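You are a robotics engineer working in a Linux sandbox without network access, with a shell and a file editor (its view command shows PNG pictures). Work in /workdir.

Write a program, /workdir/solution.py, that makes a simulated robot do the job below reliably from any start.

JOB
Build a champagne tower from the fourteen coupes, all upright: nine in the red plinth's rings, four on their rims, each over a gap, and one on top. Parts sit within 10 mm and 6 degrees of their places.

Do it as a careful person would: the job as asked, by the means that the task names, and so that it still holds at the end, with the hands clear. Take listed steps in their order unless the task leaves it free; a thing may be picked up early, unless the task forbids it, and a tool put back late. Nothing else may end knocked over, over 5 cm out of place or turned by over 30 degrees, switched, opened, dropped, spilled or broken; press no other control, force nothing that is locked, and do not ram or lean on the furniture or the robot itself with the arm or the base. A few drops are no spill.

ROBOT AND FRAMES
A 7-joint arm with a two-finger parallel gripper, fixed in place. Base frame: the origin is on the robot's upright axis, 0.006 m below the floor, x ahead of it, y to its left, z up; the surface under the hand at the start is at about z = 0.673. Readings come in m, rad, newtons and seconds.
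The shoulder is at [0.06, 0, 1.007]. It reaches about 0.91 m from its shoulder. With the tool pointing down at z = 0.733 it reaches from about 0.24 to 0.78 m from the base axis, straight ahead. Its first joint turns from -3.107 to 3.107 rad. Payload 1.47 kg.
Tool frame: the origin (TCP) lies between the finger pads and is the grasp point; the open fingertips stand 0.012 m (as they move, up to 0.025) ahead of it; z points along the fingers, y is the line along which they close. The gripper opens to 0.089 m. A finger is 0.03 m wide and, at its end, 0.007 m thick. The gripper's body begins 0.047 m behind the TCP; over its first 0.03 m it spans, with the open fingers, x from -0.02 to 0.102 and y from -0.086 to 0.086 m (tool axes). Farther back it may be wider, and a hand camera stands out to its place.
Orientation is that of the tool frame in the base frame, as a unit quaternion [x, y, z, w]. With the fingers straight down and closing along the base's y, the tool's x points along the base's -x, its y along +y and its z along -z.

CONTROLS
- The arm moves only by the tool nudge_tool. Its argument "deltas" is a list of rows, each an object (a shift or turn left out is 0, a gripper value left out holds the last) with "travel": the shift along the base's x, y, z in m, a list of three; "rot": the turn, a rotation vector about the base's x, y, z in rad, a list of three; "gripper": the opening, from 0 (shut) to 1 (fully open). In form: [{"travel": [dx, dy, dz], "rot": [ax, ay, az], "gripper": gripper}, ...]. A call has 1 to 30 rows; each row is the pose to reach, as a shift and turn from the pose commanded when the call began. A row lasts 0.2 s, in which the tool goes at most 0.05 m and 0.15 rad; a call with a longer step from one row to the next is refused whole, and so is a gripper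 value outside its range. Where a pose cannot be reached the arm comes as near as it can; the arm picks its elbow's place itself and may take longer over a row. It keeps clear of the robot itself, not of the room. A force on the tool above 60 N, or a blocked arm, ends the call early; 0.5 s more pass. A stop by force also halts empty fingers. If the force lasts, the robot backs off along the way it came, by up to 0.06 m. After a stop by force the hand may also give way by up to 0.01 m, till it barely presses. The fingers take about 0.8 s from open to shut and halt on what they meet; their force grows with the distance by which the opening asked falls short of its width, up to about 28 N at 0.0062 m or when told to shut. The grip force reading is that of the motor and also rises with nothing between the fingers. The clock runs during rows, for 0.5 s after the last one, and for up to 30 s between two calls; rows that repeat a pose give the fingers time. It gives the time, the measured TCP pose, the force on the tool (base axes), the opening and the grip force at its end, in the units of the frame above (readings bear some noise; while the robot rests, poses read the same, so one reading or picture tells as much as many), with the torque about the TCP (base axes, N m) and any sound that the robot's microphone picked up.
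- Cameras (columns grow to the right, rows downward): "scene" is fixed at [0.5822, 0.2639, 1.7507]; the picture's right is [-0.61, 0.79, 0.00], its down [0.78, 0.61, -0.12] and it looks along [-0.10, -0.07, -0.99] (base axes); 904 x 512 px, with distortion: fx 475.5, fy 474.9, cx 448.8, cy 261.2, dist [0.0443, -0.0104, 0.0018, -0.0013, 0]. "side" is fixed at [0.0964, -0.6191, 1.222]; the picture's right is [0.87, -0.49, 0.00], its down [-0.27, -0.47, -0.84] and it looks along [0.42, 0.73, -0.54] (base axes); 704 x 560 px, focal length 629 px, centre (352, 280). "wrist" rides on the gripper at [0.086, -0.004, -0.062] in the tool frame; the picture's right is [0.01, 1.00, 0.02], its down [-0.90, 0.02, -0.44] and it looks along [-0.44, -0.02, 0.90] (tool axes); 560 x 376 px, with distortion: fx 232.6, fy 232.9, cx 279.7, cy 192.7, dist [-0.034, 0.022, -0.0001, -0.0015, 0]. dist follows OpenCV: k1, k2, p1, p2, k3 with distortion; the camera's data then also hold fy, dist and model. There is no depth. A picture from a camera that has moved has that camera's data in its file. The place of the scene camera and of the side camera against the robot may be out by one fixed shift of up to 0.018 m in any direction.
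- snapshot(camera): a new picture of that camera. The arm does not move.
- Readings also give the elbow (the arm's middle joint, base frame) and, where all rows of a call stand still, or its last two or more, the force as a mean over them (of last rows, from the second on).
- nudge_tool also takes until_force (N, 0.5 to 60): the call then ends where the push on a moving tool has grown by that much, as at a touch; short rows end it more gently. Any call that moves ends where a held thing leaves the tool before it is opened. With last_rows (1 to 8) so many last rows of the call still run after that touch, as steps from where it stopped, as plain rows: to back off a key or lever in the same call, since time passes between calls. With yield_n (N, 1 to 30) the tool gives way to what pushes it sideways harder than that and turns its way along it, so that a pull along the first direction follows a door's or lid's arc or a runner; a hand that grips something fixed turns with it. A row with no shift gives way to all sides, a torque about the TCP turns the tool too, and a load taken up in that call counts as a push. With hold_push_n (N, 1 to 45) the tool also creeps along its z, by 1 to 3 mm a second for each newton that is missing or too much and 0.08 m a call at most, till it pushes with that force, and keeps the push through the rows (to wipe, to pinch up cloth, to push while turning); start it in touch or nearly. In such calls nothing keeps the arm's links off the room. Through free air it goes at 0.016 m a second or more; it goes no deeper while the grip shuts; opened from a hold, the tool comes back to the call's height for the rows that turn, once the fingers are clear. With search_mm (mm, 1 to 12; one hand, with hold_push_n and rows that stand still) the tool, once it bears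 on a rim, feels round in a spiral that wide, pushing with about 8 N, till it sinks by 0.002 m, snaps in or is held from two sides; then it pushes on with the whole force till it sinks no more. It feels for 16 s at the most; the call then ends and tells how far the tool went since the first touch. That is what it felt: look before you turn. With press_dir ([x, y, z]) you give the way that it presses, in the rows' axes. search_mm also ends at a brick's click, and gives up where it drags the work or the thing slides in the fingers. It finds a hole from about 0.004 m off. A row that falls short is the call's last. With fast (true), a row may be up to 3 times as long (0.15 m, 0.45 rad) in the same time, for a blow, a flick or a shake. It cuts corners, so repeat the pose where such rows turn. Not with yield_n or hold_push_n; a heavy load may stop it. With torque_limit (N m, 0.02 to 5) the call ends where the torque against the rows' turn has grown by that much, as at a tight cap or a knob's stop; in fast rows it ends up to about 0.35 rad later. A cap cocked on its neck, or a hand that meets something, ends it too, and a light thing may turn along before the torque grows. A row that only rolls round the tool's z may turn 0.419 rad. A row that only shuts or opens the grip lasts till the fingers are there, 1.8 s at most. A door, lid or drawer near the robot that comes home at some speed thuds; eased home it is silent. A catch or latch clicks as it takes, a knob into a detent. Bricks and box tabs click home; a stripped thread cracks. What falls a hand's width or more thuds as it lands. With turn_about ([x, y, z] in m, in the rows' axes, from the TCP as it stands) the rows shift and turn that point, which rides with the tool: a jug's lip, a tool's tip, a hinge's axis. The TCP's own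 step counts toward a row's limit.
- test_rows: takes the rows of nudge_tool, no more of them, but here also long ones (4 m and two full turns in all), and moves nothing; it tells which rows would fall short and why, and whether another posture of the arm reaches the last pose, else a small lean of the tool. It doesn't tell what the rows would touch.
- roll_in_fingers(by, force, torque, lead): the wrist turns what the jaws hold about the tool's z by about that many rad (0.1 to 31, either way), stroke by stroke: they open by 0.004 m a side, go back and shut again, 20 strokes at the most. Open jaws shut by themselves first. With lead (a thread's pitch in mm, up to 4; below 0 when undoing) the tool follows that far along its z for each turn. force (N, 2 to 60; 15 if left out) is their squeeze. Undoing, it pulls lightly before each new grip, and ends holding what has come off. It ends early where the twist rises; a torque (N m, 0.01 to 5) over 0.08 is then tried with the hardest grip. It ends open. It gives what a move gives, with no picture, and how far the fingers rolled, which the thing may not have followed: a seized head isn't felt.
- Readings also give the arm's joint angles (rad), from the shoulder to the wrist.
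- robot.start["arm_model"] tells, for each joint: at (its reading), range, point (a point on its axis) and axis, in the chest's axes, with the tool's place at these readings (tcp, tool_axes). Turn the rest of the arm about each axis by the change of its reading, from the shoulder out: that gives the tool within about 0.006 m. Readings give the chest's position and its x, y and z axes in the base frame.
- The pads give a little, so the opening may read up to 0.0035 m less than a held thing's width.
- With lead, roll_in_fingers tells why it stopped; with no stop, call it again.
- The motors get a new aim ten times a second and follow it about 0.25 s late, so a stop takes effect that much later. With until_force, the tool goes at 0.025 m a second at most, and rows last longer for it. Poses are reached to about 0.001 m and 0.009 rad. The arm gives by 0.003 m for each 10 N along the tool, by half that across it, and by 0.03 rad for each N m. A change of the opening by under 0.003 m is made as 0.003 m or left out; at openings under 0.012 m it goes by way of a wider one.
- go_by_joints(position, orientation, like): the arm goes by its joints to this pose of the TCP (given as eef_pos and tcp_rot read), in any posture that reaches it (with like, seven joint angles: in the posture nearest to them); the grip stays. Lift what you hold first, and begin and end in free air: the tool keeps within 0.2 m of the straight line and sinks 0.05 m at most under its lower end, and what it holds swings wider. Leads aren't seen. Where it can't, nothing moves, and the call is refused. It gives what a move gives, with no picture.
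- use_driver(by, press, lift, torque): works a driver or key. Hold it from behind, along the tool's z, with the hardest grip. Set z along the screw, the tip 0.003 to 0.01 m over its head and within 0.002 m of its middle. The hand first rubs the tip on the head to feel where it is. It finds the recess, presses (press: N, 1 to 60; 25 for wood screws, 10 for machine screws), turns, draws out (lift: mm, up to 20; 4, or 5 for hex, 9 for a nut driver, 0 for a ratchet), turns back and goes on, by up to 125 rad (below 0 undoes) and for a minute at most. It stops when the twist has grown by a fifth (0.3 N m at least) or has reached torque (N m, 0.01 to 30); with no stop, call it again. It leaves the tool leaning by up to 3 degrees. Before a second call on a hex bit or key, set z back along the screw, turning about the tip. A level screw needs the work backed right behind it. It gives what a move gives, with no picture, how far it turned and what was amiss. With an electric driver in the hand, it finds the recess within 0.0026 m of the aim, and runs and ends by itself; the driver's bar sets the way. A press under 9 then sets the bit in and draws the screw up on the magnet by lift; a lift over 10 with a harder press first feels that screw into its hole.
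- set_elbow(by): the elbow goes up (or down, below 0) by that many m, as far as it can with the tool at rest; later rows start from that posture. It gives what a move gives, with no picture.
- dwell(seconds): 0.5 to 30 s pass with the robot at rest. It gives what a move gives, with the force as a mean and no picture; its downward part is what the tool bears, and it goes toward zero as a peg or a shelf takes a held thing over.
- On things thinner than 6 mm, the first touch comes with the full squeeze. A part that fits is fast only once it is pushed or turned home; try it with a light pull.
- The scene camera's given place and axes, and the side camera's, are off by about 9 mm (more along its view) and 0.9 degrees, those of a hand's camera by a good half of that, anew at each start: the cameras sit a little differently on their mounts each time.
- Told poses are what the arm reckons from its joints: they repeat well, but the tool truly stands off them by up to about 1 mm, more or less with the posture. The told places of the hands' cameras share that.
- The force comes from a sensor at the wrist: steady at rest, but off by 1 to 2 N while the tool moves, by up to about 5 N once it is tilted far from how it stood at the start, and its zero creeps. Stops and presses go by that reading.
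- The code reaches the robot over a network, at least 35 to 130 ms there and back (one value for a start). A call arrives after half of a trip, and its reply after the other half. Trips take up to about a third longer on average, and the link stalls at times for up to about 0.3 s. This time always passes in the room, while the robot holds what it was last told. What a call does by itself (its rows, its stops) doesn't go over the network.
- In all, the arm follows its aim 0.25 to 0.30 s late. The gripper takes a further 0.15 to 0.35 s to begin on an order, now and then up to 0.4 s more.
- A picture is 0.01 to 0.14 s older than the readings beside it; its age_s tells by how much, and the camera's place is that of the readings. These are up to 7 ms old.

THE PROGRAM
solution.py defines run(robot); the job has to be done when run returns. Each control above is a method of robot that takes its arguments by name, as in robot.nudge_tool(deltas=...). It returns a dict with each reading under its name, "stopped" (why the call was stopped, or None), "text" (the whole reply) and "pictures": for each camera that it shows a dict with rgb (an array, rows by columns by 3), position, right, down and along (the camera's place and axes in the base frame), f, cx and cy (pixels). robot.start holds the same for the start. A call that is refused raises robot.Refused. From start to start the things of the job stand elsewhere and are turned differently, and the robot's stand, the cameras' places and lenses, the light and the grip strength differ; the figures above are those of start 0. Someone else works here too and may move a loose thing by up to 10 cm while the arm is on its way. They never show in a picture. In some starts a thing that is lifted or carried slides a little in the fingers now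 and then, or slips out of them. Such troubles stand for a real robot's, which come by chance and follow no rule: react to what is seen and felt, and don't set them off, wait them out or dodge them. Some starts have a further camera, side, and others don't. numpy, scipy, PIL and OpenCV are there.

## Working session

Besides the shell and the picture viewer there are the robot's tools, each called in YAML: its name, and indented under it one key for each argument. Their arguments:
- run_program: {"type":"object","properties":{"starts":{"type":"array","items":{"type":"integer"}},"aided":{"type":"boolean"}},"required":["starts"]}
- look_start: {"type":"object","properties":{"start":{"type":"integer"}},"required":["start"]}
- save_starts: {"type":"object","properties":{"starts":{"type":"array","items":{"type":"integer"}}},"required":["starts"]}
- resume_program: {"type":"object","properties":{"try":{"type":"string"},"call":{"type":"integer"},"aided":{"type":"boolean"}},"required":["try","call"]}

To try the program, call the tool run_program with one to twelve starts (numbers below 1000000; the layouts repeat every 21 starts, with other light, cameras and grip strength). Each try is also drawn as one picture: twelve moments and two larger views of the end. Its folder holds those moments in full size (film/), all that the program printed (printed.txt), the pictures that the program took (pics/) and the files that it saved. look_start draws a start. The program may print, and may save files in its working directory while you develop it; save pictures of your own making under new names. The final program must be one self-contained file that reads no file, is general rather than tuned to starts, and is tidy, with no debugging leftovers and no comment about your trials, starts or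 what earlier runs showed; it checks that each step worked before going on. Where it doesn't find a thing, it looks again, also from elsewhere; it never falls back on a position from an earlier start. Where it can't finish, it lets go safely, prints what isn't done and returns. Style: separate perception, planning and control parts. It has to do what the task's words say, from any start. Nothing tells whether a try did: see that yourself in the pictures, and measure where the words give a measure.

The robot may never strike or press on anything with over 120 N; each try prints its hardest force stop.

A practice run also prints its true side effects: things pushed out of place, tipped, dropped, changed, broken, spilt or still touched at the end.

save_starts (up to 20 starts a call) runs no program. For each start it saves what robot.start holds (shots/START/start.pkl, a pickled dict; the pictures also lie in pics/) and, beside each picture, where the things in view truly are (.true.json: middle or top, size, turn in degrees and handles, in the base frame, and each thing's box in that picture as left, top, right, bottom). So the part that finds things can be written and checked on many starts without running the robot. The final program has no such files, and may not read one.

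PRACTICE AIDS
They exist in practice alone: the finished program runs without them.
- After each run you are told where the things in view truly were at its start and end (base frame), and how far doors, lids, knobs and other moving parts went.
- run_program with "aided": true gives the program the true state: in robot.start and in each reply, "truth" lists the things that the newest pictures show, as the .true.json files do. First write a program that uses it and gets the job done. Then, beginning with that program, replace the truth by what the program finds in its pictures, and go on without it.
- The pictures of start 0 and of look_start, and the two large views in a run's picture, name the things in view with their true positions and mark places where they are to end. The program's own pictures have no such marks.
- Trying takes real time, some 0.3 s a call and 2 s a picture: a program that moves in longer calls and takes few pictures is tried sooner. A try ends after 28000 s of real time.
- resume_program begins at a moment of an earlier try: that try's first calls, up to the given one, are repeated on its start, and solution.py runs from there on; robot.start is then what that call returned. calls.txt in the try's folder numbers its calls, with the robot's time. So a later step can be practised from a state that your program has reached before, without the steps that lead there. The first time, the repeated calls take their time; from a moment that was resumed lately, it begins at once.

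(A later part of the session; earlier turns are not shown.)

```bash
cd /workdir && ls && cat mk.sh && wc -l src/* && cat src/a_common.py src/b_perception.py
```

```text
__pycache__
dev.py
exp
final.py
lg.sh
m_scene.png
m_side.png
m_wrist.png
mk.sh
pics
runs
shots
solution.py
src
src_v1
start0
sumr.sh
survey.py
z.png
#!/bin/bash
cd /workdir; cat src/[a-e]_*.py > final.py; if [ "$1" = final ]; then cp final.py solution.py; else cat final.py src/z_debug.py $1 > solution.py; fi; python3 -m py_compile solution.py
   77 src/a_common.py
  366 src/b_perception.py
  256 src/c_planning.py
  119 src/d_control.py
  370 src/e_task.py
   56 src/z_debug.py
 1244 total
"""Builds a champagne tower of 9 + 4 + 1 coupes on the red plinth.

Perception calibrates the hand camera on the plinth's rings and fits a model of
the coupe to the edges in its pictures. Planning chooses where to pinch the
bowl's wall and how to hold the arm. Control moves the arm and checks each move.
The task part ties the three together.
"""
from dataclasses import dataclass, replace
from itertools import product

import cv2
import numpy as np
from scipy.optimize import least_squares
from scipy.spatial.transform import Rotation

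UP = np.array([0.0, 0.0, 1.0])
COUPES = 14


class Setback(Exception):
    """A step did not work; another attempt may."""


# ------------------------------------------------------------------ geometry

def turn(vector):
    return Rotation.from_rotvec(vector).as_matrix()


def turn_between(first, second):
    """The rotation vector that takes the axes `first` to the axes `second`."""
    return Rotation.from_matrix(second @ first.T).as_rotvec()


def unit(vector):
    return vector / np.linalg.norm(vector, axis=-1, keepdims=True)


def wrap(angle):
    return (angle + np.pi) % (2 * np.pi) - np.pi


def level(angle):
    """The level unit vector with this bearing."""
    return np.array([np.cos(angle), np.sin(angle), 0.0])


def apart(first, second):
    """The distance between points as seen from above."""
    return np.linalg.norm((np.asarray(first) - second)[..., :2], axis=-1)


def at_height(point, z):
    return np.array([point[0], point[1], z])


@dataclass(frozen=True, eq=False)
class Pose:
    place: np.ndarray
    axes: np.ndarray

    def __matmul__(self, other):
        return Pose(self.point(other.place), self.axes @ other.axes)

    def point(self, local):
        return self.place + np.asarray(local) @ self.axes.T

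    def inverse(self):
        return Pose(-self.place @ self.axes, self.axes.T)

    def shifted(self, shift):
        return Pose(self.place + shift, self.axes)

    def at_height(self, z):
        return Pose(at_height(self.place, z), self.axes)


# ---------------------------------------------------------------- perception

@dataclass(frozen=True)
class Circle:
    """A circle on a round thing, at a depth along its axis. It is sampled at
    `count` points; with a band it is a line of that half width, else an edge."""
    radius: float
    depth: float
    count: int
    weight: float
    band: float = 0.0


@dataclass(frozen=True, eq=False)
class Plinth:
    """The middle of its top, its turn, and the spacing of its rings."""
    centre: np.ndarray
    yaw: float
    pitch: float

    @property
    def circles(self):
        return (Circle(0.414 * self.pitch, 0.0, 24, 1.0, 0.018 * self.pitch),)

    @property
    def rings(self):
        return self.point([complex(i, j) for i, j in product((-1, 0, 1), repeat=2)])

    def point(self, cells):
        """Points of the top, from complex numbers that count ring spacings."""
        spots = np.asarray(cells) * self.pitch * np.exp(1j * self.yaw)
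        return self.centre + np.stack([spots.real, spots.imag, 0 * spots.real], -1)

    def distance(self, points):
        """How far points lie outside its edge, as seen from above."""
        local = (points - self.centre) @ turn(self.yaw * UP)
        return np.abs(local[..., :2]).max(-1) - 1.65 * self.pitch


@dataclass(frozen=True)
class Shape:
    """A coupe's size. The coupes and the plinth are made in proportion."""
    pitch: float
    height: float

    @property
    def radius(self):
        return 0.4725 * self.pitch

    @property
    def flare(self):
        """The angle by which the top of the bowl's wall leans outward."""
        return 0.165 * self.radius / self.height

    @property
    def plinth_height(self):
        return self.height / 6

    @property
    def circles(self):
        """Its rim, the top of its stem, the knob under the stem, and its foot."""
        p, h = self.pitch, self.height
        return (Circle(self.radius, 0.005 * h, 24, 0.45, 0.012 * p), Circle(0.086 * p, 0.438 * h, 8, 0.13),
                Circle(0.096 * p, 0.937 * h, 8, 0.14), Circle(0.3875 * p, 0.972 * h, 16, 0.28))


class View:
    """A picture with its camera's model, corrected by the calibration `error`:
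    shift (3), turn (3), focal scale (1) and shift of the centre (2)."""

    def __init__(self, picture, error=np.zeros(9)):
        self.rgb = np.asarray(picture["rgb"])
        axes = np.column_stack([picture[k] for k in ("right", "down", "along")])
        self.told = Pose(np.array(picture["position"], float), Rotation.from_matrix(axes).as_matrix())
        self.told_focal = np.array([picture["f"], picture.get("fy", picture["f"])])
        self.told_centre = np.array([picture["cx"], picture["cy"]])
        self.dist = np.array(picture.get("dist", np.zeros(5)), float)
        self.size = np.array(self.rgb.shape[1::-1])
        self.free = np.ones(self.rgb.shape[:2], np.float32)
        self.fields = {}
        self.correct(error)

    def correct(self, error):
        self.pose = self.told @ Pose(error[:3], turn(error[3:6]))
        self.focal = self.told_focal * (1 + error[6])
        self.centre = self.told_centre + error[7:9]
        return self

    def project(self, points):
        local = (points - self.pose.place) @ self.pose.axes
        depth = np.maximum(local[..., 2], 1e-3)
        x, y = local[..., 0] / depth, local[..., 1] / depth
        k1, k2, p1, p2, k3 = self.dist
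        r = np.minimum(x * x + y * y, 2.5)
        gain = 1 + r * (k1 + r * (k2 + r * k3)) + np.clip(2 * (p1 * y + p2 * x), -0.1, 0.1)
        return np.stack([x * gain + p2 * r, y * gain + p1 * r], -1) * self.focal + self.centre

    def on_level(self, pixels, z):
        """Where the rays through these pixels meet the level plane at z."""
        bent = (np.asarray(pixels, float).reshape(-1, 1, 2) - self.centre) / self.focal
        flat = cv2.undistortPoints(bent, np.eye(3), self.dist)[:, 0]
        rays = np.column_stack([flat, np.ones(len(flat))]) @ self.pose.axes.T
        return self.pose.place + rays * (z - self.pose.place[2]) / np.minimum(rays[:, 2:], -1e-3)

    def shows(self, points, margin=10):
        pixels = self.project(points)
        return np.all((pixels > margin) & (pixels < self.size - margin), axis=-1)

    def hide(self, corners):
        """Leaves out what lies behind the convex body with these corners."""
        pixels = np.clip(self.project(corners), -2000, 2000).astype(np.int32)
        cv2.fillConvexPoly(self.free, cv2.convexHull(pixels), 0)

    def edges(self, blur):
        """Per pixel: the colour gradient's doubled angle, as a vector of length
        up to 1, and whether the sight is free."""
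        if not self.fields:
            image = np.sqrt(self.rgb.astype(np.float32) + 4)
            gx, gy = cv2.Scharr(image, -1, 1, 0), cv2.Scharr(image, -1, 0, 1)
            energy = (gx * gx + gy * gy).sum(2)
            gain = self.free / (np.sqrt(energy) + np.sqrt(1.5 * np.median(energy)) + 1e-3) ** 2
            self.fields[0] = np.dstack([gain * (gx * gx - gy * gy).sum(2), 2 * gain * (gx * gy).sum(2), self.free])
        if blur not in self.fields:
            self.fields[blur] = cv2.GaussianBlur(self.fields[0], (0, 0), blur)
        return self.fields[blur]

    def match(self, outlines, blur):
        """For each circle of each outline: how much runs along edges, and how much is in sight."""
        pixels, normals, weights = outlines
        found = cv2.remap(self.edges(blur), pixels.real.astype(np.float32),
                          pixels.imag.astype(np.float32), cv2.INTER_LINEAR)
        doubled = normals * normals
        return (found[..., 0] * doubled.real + found[..., 1] * doubled.imag) @ weights.T, found[..., 2] @ weights.T


def red_patch(view):
    """The pixel in the middle of the largest red patch, or None."""
    red, green, blue = cv2.GaussianBlur(view.rgb, (0, 0), 1).astype(int).transpose(2, 0, 1)
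    mask = (red > 1.2 * green + 10) & (red > blue) & (red - green > 1.5 * (green - blue))
    mask = cv2.morphologyEx(mask.astype(np.uint8), cv2.MORPH_CLOSE, np.ones((7, 7), np.uint8))
    mask = cv2.morphologyEx(mask, cv2.MORPH_OPEN, np.ones((11, 11), np.uint8))
    count, _, stats, middles = cv2.connectedComponentsWithStats(mask)
    return middles[1 + stats[1:, cv2.CC_STAT_AREA].argmax()] if count > 1 else None


def red_discs(view, z):
    """Round red areas inside bright lines, laid on the level z: x, y and radius."""
    green = cv2.GaussianBlur(view.rgb[..., 1], (0, 0), 0.6)
    lines = cv2.morphologyEx(green, cv2.MORPH_TOPHAT, np.ones((9, 9), np.uint8))
    contours, tree = cv2.findContours((lines > 22).astype(np.uint8), cv2.RETR_CCOMP, cv2.CHAIN_APPROX_NONE)
    discs = []
    for index, contour in enumerate(contours):
        if tree[0, index, 3] < 0 or len(contour) < 30:
            continue
        pixels = contour[:, 0]
        inner = np.round(0.6 * pixels + 0.4 * pixels.mean(0)).astype(int)
        colour = np.median(view.rgb[inner[:, 1], inner[:, 0]], axis=0)
        points = view.on_level(pixels, z)[:, :2]
        terms = np.column_stack([2 * points, np.ones(len(points))])
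        centre = np.linalg.lstsq(terms, (points ** 2).sum(1), rcond=None)[0][:2]
        radii = np.linalg.norm(points - centre, axis=1)
        if colour[0] > 1.1 * colour[1] and radii.std() < 0.04 * radii.mean():
            discs.append([*centre, radii.mean()])
    return np.reshape(discs, (-1, 3))


@dataclass(frozen=True, eq=False)
class RingSighting:
    """Rings in one view: their cells, their pixels, and the plinth that they
    would make if it had the usual size."""
    view: View
    cells: np.ndarray
    pixels: np.ndarray
    plinth: Plinth

    def misfit(self, plinth):
        quarters = np.round((self.plinth.yaw - plinth.yaw) / (np.pi / 2))
        return self.view.project(plinth.point(self.cells * 1j ** quarters)) - self.pixels


def find_rings(view, pitch=0.08):
    """The plinth's 3 x 3 rings in this view, or None."""
    z = view.pose.place[2] - 1
    discs = red_discs(view, z)
    if len(discs) < 5:
        return None
    radius = np.median(discs[:, 2])
    spots = (discs[:, 0] + 1j * discs[:, 1])[np.abs(discs[:, 2] / radius - 1) < 0.15]
    steps = (spots[:, None] - spots).ravel()
    steps = steps[np.abs(np.abs(steps) / radius - 2.55) < 0.45]
    if len(steps) < 6:
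        return None
    step = np.median(np.abs(steps)) * np.exp(0.25j * np.angle((steps ** 4).sum()))
    cells = (spots - spots[np.abs(spots - spots.mean()).argmin()]) / step
    on_grid = np.abs(cells - np.round(cells)) < 0.15
    cells, spots = np.round(cells[on_grid]), spots[on_grid]
    if len(cells) < 5 or np.ptp(cells.real) != 2 or np.ptp(cells.imag) != 2:
        return None
    cells -= complex(cells.real.min() + 1, cells.imag.min() + 1)
    pixels = view.project(np.column_stack([spots.real, spots.imag, np.full(len(spots), z)]))
    middle, eye = (spots - cells * step).mean(), view.pose.place
    centre = eye + (np.array([middle.real, middle.imag, z]) - eye) * pitch / abs(step)
    return RingSighting(view, cells, pixels, Plinth(centre, np.angle(step), pitch))


def calibrate(sightings):
    """The plinth, the hand camera's error and the misfit left in the worst view, in pixels."""
    usual_error = np.array([0.004] * 3 + [0.008] * 3 + [0.006, 1.5, 1.5])

    def misfit(x):
        plinth = Plinth(x[:3], x[3], x[4])
        for sighting in sightings:
            sighting.view.correct(x[5:])
        return np.concatenate([s.misfit(plinth).ravel() for s in sightings] + [0.5 * x[5:] / usual_error])

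    first = sightings[-1].plinth
    fit = least_squares(misfit, np.r_[first.centre, first.yaw, first.pitch, np.zeros(9)],
                        loss="soft_l1", x_scale="jac")
    misfit(fit.x)
    plinth = Plinth(fit.x[:3], fit.x[3], fit.x[4])
    return plinth, fit.x[5:], max(np.median(np.abs(s.misfit(plinth))) for s in sightings)


def outlines(view, circles, tops, axes, detail=1):
    """The outlines of round things with these tops and axes: pixels and normals as
    complex numbers, a row for each thing, and each column's weight in each circle."""
    axes = np.reshape(axes, (-1, 3))
    first = unit(np.cross(axes, [0.48, 0.64, 0.6]))
    second = np.cross(axes, first)
    parts = []
    for circle, own in zip(circles, np.eye(len(circles))):
        angles = np.linspace(0, 2 * np.pi, circle.count * detail, endpoint=False)[:, None]
        spokes = first[:, None] * np.cos(angles) + second[:, None] * np.sin(angles)
        points = (tops - circle.depth * axes)[:, None] + circle.radius * spokes
        pixels = view.project(points) @ [1, 1j]
        normals = 1j * (np.roll(pixels, 1, 1) - np.roll(pixels, -1, 1))
        normals /= np.abs(normals) + 1e-9
        weights = np.outer(own, np.full(len(angles), circle.weight / len(angles)))
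        if circle.band:
            width = circle.band * view.focal[0] / np.linalg.norm(points - view.pose.place, axis=-1)
            parts += [(pixels + s * normals * np.maximum(width, 0.8), normals, weights / 2) for s in (-1, 1)]
        else:
            parts.append((pixels, normals, weights))
    return [np.concatenate(part, axis=-1) for part in zip(*parts)]


def share(found, sight, least):
    """The share of an outline that edges confirm; at least `least` outlines should be in sight.
    The plinth's rings look like feet, so the topmost circle has to be confirmed by itself too."""
    whole = found.sum(-1) / np.maximum(sight.sum(-1), least)
    top = found[..., 0] / np.maximum(sight[..., 0], 0.4 * least)
    return np.minimum(whole, 1.4 * top)


def upright_support(views, circles, tops, blur, detail=1):
    """For upright round things with these tops: the share of their outline that the views confirm."""
    sums = np.zeros((2, len(tops), len(circles)))
    for view in views:
        shown = np.flatnonzero(view.shows(tops, -20) & (np.linalg.norm(tops - view.pose.place, axis=1) < 0.7))
        for first in range(0, len(shown), 4000):
            part = shown[first:first + 4000]
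            sums[:, part] += view.match(outlines(view, circles, tops[part], UP, detail), blur)
    return share(*sums, 0.5 * np.clip(len(views), 1, 3))


def square(half, step):
    """A level grid of shifts round the origin."""
    line = np.arange(-round(half / step), round(half / step) + 1) * step
    return np.stack(np.meshgrid(line, line, [0.0]), -1).reshape(-1, 3)


def fit_plinth(views, plinth, reach):
    """The plinth as it stands now, within reach of where it was, and its support."""
    step, offsets = 0.002, square(reach + 1.5 * plinth.pitch, 0.002)
    chart = upright_support(views, plinth.circles, plinth.centre + offsets, 1.0)
    chart = chart.reshape(round(np.sqrt(len(offsets))), -1)
    shifts, fits = square(reach, step), []
    for yaw in plinth.yaw + np.radians(np.arange(-45, 45)):
        rings = shifts[:, None] + Plinth(np.zeros(3), yaw, plinth.pitch).rings
        columns, rows, _ = (np.round(rings / step).astype(int) + len(chart) // 2).T
        support = chart[rows, columns].mean(0)
        fits.append((Plinth(plinth.centre + shifts[support.argmax()], yaw, plinth.pitch), support.max()))
    return refine_plinth(views, max(fits, key=lambda fit: fit[1])[0])


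def refine_plinth(views, plinth):
    """The best place and turn very near the plinth's own, and the support there."""
    shifts, fits = square(0.002, 0.0004), []
    for yaw in plinth.yaw + np.radians(np.linspace(-1, 1, 9)):
        rings = shifts[:, None] + replace(plinth, yaw=yaw).rings
        support = upright_support(views, plinth.circles, rings.reshape(-1, 3), 0).reshape(-1, 9).mean(1)
        fits.append((Plinth(plinth.centre + shifts[support.argmax()], yaw, plinth.pitch), support.max()))
    return max(fits, key=lambda fit: fit[1])


def fit_standing(views, shape, rim, reach=0.006):
    """The best place for an upright coupe within reach of this one, and its support."""
    for half, step, blur in ((reach, 0.0015, 1.0), (0.0018, 0.0003, 0)):
        rims = rim + square(half, step)
        support = upright_support(views, shape.circles, rims, blur, 2)
        rim = rims[support.argmax()]
    return rim, support.max()


def strongest(rims, support, spacing, most):
    """The best supported places, no two of them nearer than the spacing."""
    chosen = []
    while len(chosen) < most and len(rims):
        chosen.append(rims[support.argmax()])
        others = apart(rims, chosen[-1]) > spacing
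        rims, support = rims[others], support[others]
    return chosen


def find_standing(views, shape, rims, most):
    """Upright coupes among the places `rims`: a list of (rim, support), best first."""
    peaks = strongest(rims, upright_support(views, shape.circles, rims, 1.0), 1.6 * shape.radius, most)
    return sorted((fit_standing(views, shape, peak) for peak in peaks), key=lambda fit: -fit[1])


def measure_shape(views, plinth):
    """The coupes' size: the height at which the views agree best on those near the plinth."""
    def rims_at(spots, shape):
        return spots + (shape.height - shape.plinth_height) * UP

    def agreement(shape, spots, reach):
        return sum(fit_standing(views, shape, rims_at(spot, shape), reach)[1] for spot in spots)

    spots = plinth.centre + square(0.36, 0.005)
    spots = spots[plinth.distance(spots) > 0.02]
    shapes = [Shape(plinth.pitch, height) for height in np.arange(0.076, 0.13, 0.004)]
    support = np.max([upright_support(views, s.circles, rims_at(spots, s), 1.5) for s in shapes[2::3]], axis=0)
    spots = strongest(spots, support, plinth.pitch, 4)
    rough = max(shapes, key=lambda shape: agreement(shape, spots, 0.006))
    heights = rough.height + np.linspace(-0.003, 0.003, 13)
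    return max((Shape(plinth.pitch, h) for h in heights), key=lambda shape: agreement(shape, spots, 0.006))


def fit_held(view, shape, rim, axis, pinch, spread):
    """The coupe in the fingers: the middle of its rim, its axis and its support.

    The search starts at this rim and axis, shifts the coupe and turns it about the
    pinched point; spread is the expected size of each (m, rad)."""
    random = np.random.default_rng(0)
    scale = np.repeat(spread, 3)

    def moved(x):
        turns = turn(x[:, 3:])
        return pinch + x[:, :3] + turns @ (rim - pinch), turns @ axis

    def search(blurs, width):
        mean, cover = np.zeros(6), np.diag((width * scale) ** 2)
        for blur in blurs:
            trials = random.multivariate_normal(mean, cover, 400)
            found, _ = view.match(outlines(view, shape.circles, *moved(trials), 2), blur)
            best = trials[np.argsort(found.sum(1))[-30:]]
            mean, cover = best.mean(0), 0.15 * cover + np.cov(best.T)
        rims, axes = moved(mean[None])
        found, sight = view.match(outlines(view, shape.circles, rims, axes, 3), 0)
        return found[0], sight[0], rims[0], axes[0]

    plans = (([4, 3, 2, 2, 1, 1, 0, 0, 0, 0], 1.0), ([2, 2, 1, 1, 1, 0, 0, 0, 0], 0.7), ([1, 1, 1, 0, 0, 0, 0], 0.3))
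    found, sight, rim, axis = max((search(*plan) for plan in plans), key=lambda fit: fit[0].sum())
    return rim, axis, share(found, sight, 0.5)
```

```bash
cd /workdir && cat src/c_planning.py src/d_control.py
```

```text
# ------------------------------------------------------------------ planning

FULL_OPENING = 0.089
PINCH_OPENING = 0.020
FINGERTIP = 0.024   # ahead of the TCP, with the fingers nearly shut
HEADROOM = 0.03     # kept between the rims and whatever passes over them
LEANS = np.radians([0, 15, 30, 40, 50, 56])

# Balls (x, y, z, radius) in the tool frame that cover the hand and its camera.
BODY = np.array([[0, -0.04, -0.06, 0.028], [0, 0.04, -0.06, 0.028], [0.088, 0, -0.07, 0.032],
                 [0, 0, -0.11, 0.055], [0, 0, -0.17, 0.05], [0, 0, -0.24, 0.06]])
FINGER = np.array([[x, y, z, r] for x in (-0.01, 0, 0.01)
                   for y, z, r in ((0.013, 0.019, 0.006), (0.017, 0.002, 0.008), (0.02, -0.02, 0.013))])


def finger(side):
    return FINGER * [1, side, 1, 1]


def placed(pose, balls):
    return np.column_stack([pose.point(balls[:, :3]), balls[:, 3]])


def hand_axes(heading, lean=0.0):
    """Fingers down with the camera toward the heading, then leaning so that they point that way."""
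    return turn(heading * UP) @ np.diag([1.0, -1.0, -1.0]) @ turn([0, lean, 0])


def clearance(balls, rims, radius):
    """The least gap between balls and upright coupes, taken as columns under their rims."""
    if not len(rims):
        return np.inf
    offsets = balls[:, None, :3] - np.asarray(rims)
    beside, above = np.linalg.norm(offsets[..., :2], axis=-1) - radius, offsets[..., 2]
    return (np.hypot(np.maximum(beside, 0), np.maximum(above, 0)) - balls[:, 3:]).min()


class Kinematics:
    """The arm's model."""

    def __init__(self, start):
        model = start["arm_model"]
        chest = Pose(np.array(start["chest position"]), np.array(start["chest axes"]).T)
        self.rest, self.limits = np.array(model["at"]), np.array(model["range"])
        self.points, self.axes = chest.point(model["point"]), np.array(model["axis"]) @ chest.axes.T
        self.tool = chest @ Pose(np.array(model["tcp"]), np.array(model["tool_axes"]).T)
        self.shoulder = self.points[1]

    def bearing(self, point):
        return np.arctan2(point[1] - self.shoulder[1], point[0] - self.shoulder[0])

    def twist(self, pose):
        """The hand's heading against the direction in which the arm reaches."""
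        return wrap(np.arctan2(pose.axes[0, 1], -pose.axes[1, 1]) - self.bearing(pose.place))

    def wrist(self, pose):
        back, along = pose.point([0, 0, -0.247]), pose.axes[:, 2]
        outward = level(self.bearing(back))
        return back - 0.076 * unit(outward - along * (outward @ along))

    def stretch(self, pose):
        return np.linalg.norm(self.wrist(pose) - self.shoulder)

    def reaches(self, pose, limit=0.642):
        ahead = (self.wrist(pose) - self.shoulder) @ level(self.bearing(pose.place))
        return ahead > 0.1 and 0.15 < self.stretch(pose) < limit

    def forward(self, joints):
        """The tool's pose, and each joint's point and axis."""
        chain, points, axes = Pose(np.zeros(3), np.eye(3)), [], []
        for turned, point, axis in zip(turn(self.axes * (joints - self.rest)[:, None]), self.points, self.axes):
            points.append(chain.point(point))
            axes.append(chain.axes @ axis)
            chain = chain @ Pose(point - turned @ point, turned)
        return chain @ self.tool, np.array(points), np.array(axes)

    def solve(self, pose, near=None):
        """Joint angles for the pose, or None: near these angles, or else with the elbow up and the forearm unturned."""
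        joints = np.array([self.bearing(pose.place), 0.2, 0, 1.7, 0, 1.2, -self.twist(pose)] if near is None else near)
        liked, pull = joints, np.array([0, 0, 0.5, 0, 0.3, 0, 0])
        for count in range(80):
            tool, points, axes = self.forward(joints)
            error = np.r_[pose.place - tool.place, turn_between(tool.axes, pose.axes)]
            if np.linalg.norm(error) < 3e-4:
                within = np.all((joints > self.limits[:, 0] + 0.03) & (joints < self.limits[:, 1] - 0.03))
                return joints if near is not None or (within and abs(joints[4]) < 1.9) else None
            jacobian = np.hstack([np.cross(axes, tool.place - points), axes]).T
            step = pull * (liked - joints) * (count < 30)
            damping = (1e-6 + 0.02 * error @ error) * np.eye(6)
            step += jacobian.T @ np.linalg.solve(jacobian @ jacobian.T + damping, error - jacobian @ step)
            joints = joints + step * min(1, 0.25 / np.abs(step).max())
        return None

    def balls(self, joints, carried):
        """Balls that cover the arm, and those that ride with the tool."""
        tool, points, _ = self.forward(joints)
        links = np.vstack([np.linspace(points[1], points[3], 4)[2:], np.linspace(points[3], points[5], 7)[1:]])
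        return np.column_stack([links, np.full(len(links), 0.06)]), placed(tool, carried)


@dataclass(frozen=True)
class Grip:
    """A pinch on the bowl's wall: the hand's lean, and the side (tool y) on which the bowl is."""
    lean: float
    side: int

    def depth(self, shape):
        """How far the fingers reach under the rim: as far as the wall is straight."""
        return shape.height * np.interp(self.lean, (0, 0.26, 0.52), (0.175, 0.205, 0.22))

    def pose(self, rim, heading, shape):
        """The tool's pose, such that the pads lie along the wall and the inner one bears on both its edges."""
        axes, slope, depth = hand_axes(heading, self.lean), np.tan(self.lean), self.depth(shape)
        behind, ahead = depth * slope, min(depth / max(slope, 1e-6), 0.03 * np.cos(self.lean))
        bulge = (behind + ahead) ** 2 / (8 * shape.radius)
        inward = self.side * axes[:, 1]
        corner = -depth * UP - level(heading) * (ahead - behind) / 2
        wall = Pose(rim - inward * (shape.radius + 0.0003 - bulge / 2), turn(shape.flare * np.cross(inward, UP)))
        return wall @ Pose(corner - axes @ [-0.015, 0, FINGERTIP], axes)


@dataclass(frozen=True)
class Approach:
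    """One way to pinch a coupe where it stands or is to stand."""
    grip: Grip
    heading: float
    cost: float


@dataclass(frozen=True)
class Slot:
    """A place in the tower: its tier, and its cell in ring spacings."""
    tier: int
    cell: complex

    def rim(self, plinth, shape):
        """The bowls nearly touch, so the coupes use some of the play that the rings leave."""
        return plinth.point(1.018 * self.cell) + (self.tier + 1) * shape.height * UP

    def bears(self, other):
        return other.tier == self.tier + 1 and abs(other.cell - self.cell) < 1


SLOTS = [Slot(tier, complex(i, j) - (2 - tier) * (0.5 + 0.5j))
         for tier in range(3) for i in range(3 - tier) for j in range(3 - tier)]


class Planner:
    """Chooses grips, routes and viewpoints. `rims` are always the coupes to keep clear of."""

    def __init__(self, kinematics, shape, floor):
        self.kinematics, self.shape, self.floor = kinematics, shape, floor

    def over(self, rim, rims):
        """How far a coupe has to rise from this place to pass over its neighbours."""
        tops = [other[2] for other in rims if apart(other, rim) < 3.5 * self.shape.radius and other[2] < rim[2] + 0.03]
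        return max(tops + [self.floor]) + self.shape.height + HEADROOM - rim[2]

    def approach(self, rim, grip, rims, limit):
        """The best heading for this grip at this place, or None."""
        arm, radius, lift = self.kinematics, self.shape.radius, self.over(rim, rims) * UP
        options = []
        for twist in np.radians(np.arange(-130, 131, 10)):
            heading = arm.bearing(rim) + twist
            pose = grip.pose(rim, heading, self.shape)
            if abs(twist) * grip.lean > 0.55 or not all(arm.reaches(p, limit) for p in (pose, pose.shifted(lift))):
                continue
            finger_room = clearance(placed(pose, finger(-grip.side)), rims, radius)
            body_room = clearance(placed(pose, BODY), rims, radius)
            if finger_room < 0.003 or body_room < 0.012:
                continue
            stretches = arm.stretch(pose), arm.stretch(pose.shifted(lift))
            camera_out = apart(pose.point(BODY[2, :3]), arm.shoulder)
            excess = np.maximum([0.014 - finger_room, 0.035 - body_room, max(stretches) - 0.59,
                                 0.22 - min(stretches), camera_out - 0.7, 0.3 - camera_out], 0)
            cost = excess @ [60, 20, 10, 10, 3, 5] + 0.04 * abs(twist) + 0.5 * grip.lean * (1 + abs(twist))
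            options.append((cost, heading, pose))
        for cost, heading, pose in sorted(options, key=lambda option: option[0])[:6]:
            low, high = arm.solve(pose), arm.solve(pose.shifted(lift))
            if low is None or high is None or np.abs(low - high).max() > 0.8:
                continue
            if clearance(arm.balls(low, BODY)[0], rims, radius) > 0.015:
                return Approach(grip, heading, cost)
        return None

    def transfer(self, source, target, rims):
        """The approaches at both ends of the best way to move a coupe, or None."""
        pairs = []
        for lean, side in product(LEANS, (1, -1)):
            if pairs and lean > min(a.cost + b.cost for a, b in pairs):
                break
            take = self.approach(source, Grip(lean, side), rims, 0.642)
            leave = take and self.approach(target, Grip(lean, side), rims, 0.625)
            if leave:
                pairs.append((take, leave))
        return min(pairs, key=lambda pair: pair[0].cost + pair[1].cost, default=None)

    def urgency(self, rim, plinth):
        """Coupes that stand askew on the plinth go first, the highest before the others.
        Those that are far off, behind the plinth or beside it should go while the tower is low."""
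        if plinth.distance(rim) < 0:
            return 10 + rim[2]
        shoulder = self.kinematics.shoulder
        under_arm = apart(np.linspace(shoulder, rim, 20), plinth.centre).min()
        reach = apart(rim, shoulder)
        return 3 * max(0, reach - 0.66) + max(0, 0.3 - under_arm) + max(0, 0.3 - reach) + 0.1 * reach

    def next_slot(self, free, plinth):
        """The lowest tier first and its far end first, which leaves the near side to the fingers."""
        return min(free, key=lambda s: (s.tier, -apart(plinth.point(s.cell), self.kinematics.shoulder)))

    def room(self, joints, carried, rims):
        links, tool = self.kinematics.balls(joints, carried)
        return min(clearance(np.vstack([links, tool]), rims, self.shape.radius),
                   (tool[:, 2] - tool[:, 3]).min() - self.floor)

    def raised(self, pose, z):
        """The pose at this height or above, drawn in as far as the arm needs."""
        pose = pose.at_height(max(z, pose.place[2]))
        for _ in range(30):
            if self.kinematics.stretch(pose) < 0.645:
                break
            pose = pose.shifted(-0.01 * level(self.kinematics.bearing(pose.place)))
        return pose

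    def route(self, joints, start, goal, load, rims):
        """Two poses, over the start and over the goal, between which the joints can swing freely."""
        carried, arm = np.vstack([BODY, finger(1), finger(-1), load]), self.kinematics
        last = arm.solve(goal)
        if last is None:
            return None
        least = min(0.025, self.room(joints, carried, rims), self.room(last, carried, rims)) - 0.005
        for z in min(start.place[2], goal.place[2]) + np.arange(0, 0.5, 0.02):
            tops = self.raised(start, z), self.raised(goal, z)
            corners = [joints, arm.solve(tops[0], joints), arm.solve(tops[1]), last]
            if any(corner is None for corner in corners):
                continue
            path = np.vstack([np.linspace(a, b, int(np.abs(b - a).max() / 0.04) + 2)
                              for a, b in zip(corners, corners[1:])])
            if all(self.room(posture, carried, rims) > least for posture in path):
                return tops
        return None

    def viewpoint(self, mount, target, twist, leans, distance, rims):
        """A free pose from which the hand camera looks at the target, or None."""
        sight = unit(mount.axes @ [0, -0.12, 1])
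        hand = np.vstack([BODY, finger(1), finger(-1)])
        for lean, further in product(leans, (0, 0.08)):
            axes = hand_axes(self.kinematics.bearing(target) + np.radians(twist), np.radians(lean))
            pose = Pose(target - axes @ (mount.place + (distance + further) * sight), axes)
            joints = self.kinematics.solve(pose) if self.kinematics.reaches(pose, 0.63) else None
            if joints is not None and joints[3] < 2.8 and self.room(joints, hand, rims) > HEADROOM:
                return pose
        return None


# ------------------------------------------------------------------- control

class Arm:
    """Moves the tool and keeps track of the pose that is commanded."""

    def __init__(self, robot):
        self.robot, self.reading = robot, robot.start
        self.kinematics = Kinematics(robot.start)
        self.aim = self.pose

    @property
    def pose(self):
        return Pose(np.array(self.reading["eef_pos"]), Rotation.from_quat(self.reading["tcp_rot"]).as_matrix())

    @property
    def joints(self):
        return np.array(self.reading["joint angles"])

    @property
    def side(self):
        """The way that the hand is twisted, 1 or -1."""
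        return 1 if self.joints[-1] < 0 else -1

    @property
    def opening(self):
        return self.reading["opening"]

    @property
    def pinching(self):
        return 0.002 < self.opening < 0.016 and self.reading["grip_force"] > 5

    def arrived(self, goal):
        """Tells whether the last call reached its goal, and takes up where it left the arm."""
        near = (np.linalg.norm(self.pose.place - goal.place) < 0.004
                and np.linalg.norm(turn_between(self.pose.axes, goal.axes)) < 0.03)
        there = near and not self.reading["stopped"]
        self.aim = goal if there else self.pose
        return there

    def follow(self, poses, opening=None, **options):
        for first in range(0, len(poses), 30):
            part = poses[first:first + 30]
            rows = [{"travel": (pose.place - self.aim.place).tolist(),
                     "rot": turn_between(self.aim.axes, pose.axes).tolist()} for pose in part]
            if opening is not None:
                rows[0]["gripper"] = opening / FULL_OPENING
            self.reading = self.robot.nudge_tool(deltas=rows, **options)
            if not self.arrived(part[-1]):
                return False
        return True

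    @staticmethod
    def line(start, goal, step):
        shift, rotation = goal.place - start.place, turn_between(start.axes, goal.axes)
        count = int(max(np.linalg.norm(shift) / step, np.linalg.norm(rotation) / 0.1)) + 1
        return [Pose(start.place + t * shift, turn(t * rotation) @ start.axes) for t in np.arange(1, count + 1) / count]

    def move(self, goal, step=0.03):
        if not self.follow(self.line(self.aim, goal, step) + [goal]):
            raise Setback(f"a move ended early ({self.reading['stopped'] or 'out of reach'})")

    def feel(self, stages, force):
        """Goes through the stages (pose, step) until something pushes back; tells whether it did."""
        starts = [self.aim] + [pose for pose, _ in stages]
        poses = [pose for start, stage in zip(starts, stages) for pose in self.line(start, *stage)]
        if not self.follow(poses, until_force=force) and not self.reading["stopped"]:
            raise Setback("a move ended early (out of reach)")
        return bool(self.reading["stopped"])

    def swing(self, goal):
        """A long move by the joints, which keeps the elbow up; along an arc if that is refused."""
        try:
            self.reading = self.robot.go_by_joints(
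                position=goal.place.tolist(), orientation=Rotation.from_matrix(goal.axes).as_quat().tolist(),
                like=self.kinematics.solve(goal).tolist())
            there = self.arrived(goal)
        except self.robot.Refused:
            there = self.follow(self.arc(goal))
        if not there:
            raise Setback(f"a move ended early ({self.reading['stopped'] or 'out of reach'})")

    def arc(self, goal):
        """Poses round the robot's axis that turn the hand the way that its last joint allows."""
        arm, start = self.kinematics, self.aim
        sweep = arm.bearing(goal.place) - arm.bearing(start.place)
        spin = sweep + arm.twist(goal) - wrap(arm.twist(start) - self.side) - self.side
        shift = (goal.place - arm.shoulder) @ turn(sweep * UP) - (start.place - arm.shoulder)
        rest = turn_between(start.axes, turn(-spin * UP) @ goal.axes)
        count = int(max((np.linalg.norm(shift) + 0.9 * abs(sweep)) / 0.04, (abs(spin) + np.linalg.norm(rest)) / 0.12)) + 1
        return [Pose(arm.shoulder + turn(t * sweep * UP) @ (start.place - arm.shoulder + t * shift),
                     turn(t * spin * UP) @ turn(t * rest) @ start.axes) for t in np.arange(1, count + 1) / count] + [goal]

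    def set_opening(self, opening):
        self.follow([self.aim] * 2, opening)

    def rest(self):
        self.reading = self.robot.dwell(seconds=0.5)


class HandCamera:
    """Takes calibrated views in which the fingers are masked."""

    def __init__(self, arm):
        self.arm, self.error = arm, np.zeros(9)
        self.mount = arm.pose.inverse() @ View(arm.reading["pictures"]["wrist"]).told

    def tool(self, view):
        return view.told @ self.mount.inverse()

    def look(self):
        view = View(self.arm.robot.snapshot(camera="wrist")["pictures"]["wrist"], self.error)
        inner = self.arm.opening / 2
        tip = FINGERTIP + 0.002 - 0.012 * (self.arm.opening / FULL_OPENING) ** 2
        for side, (thickness, back) in product((1, -1), ((0.008, 0), (0.014, 0.018), (0.022, 0.04))):
            corners = product((-0.016, 0.016), (side * (inner - 0.001), side * (inner + thickness)), (tip - back, -0.04))
            view.hide(self.tool(view).point(list(corners)))
        return view
```

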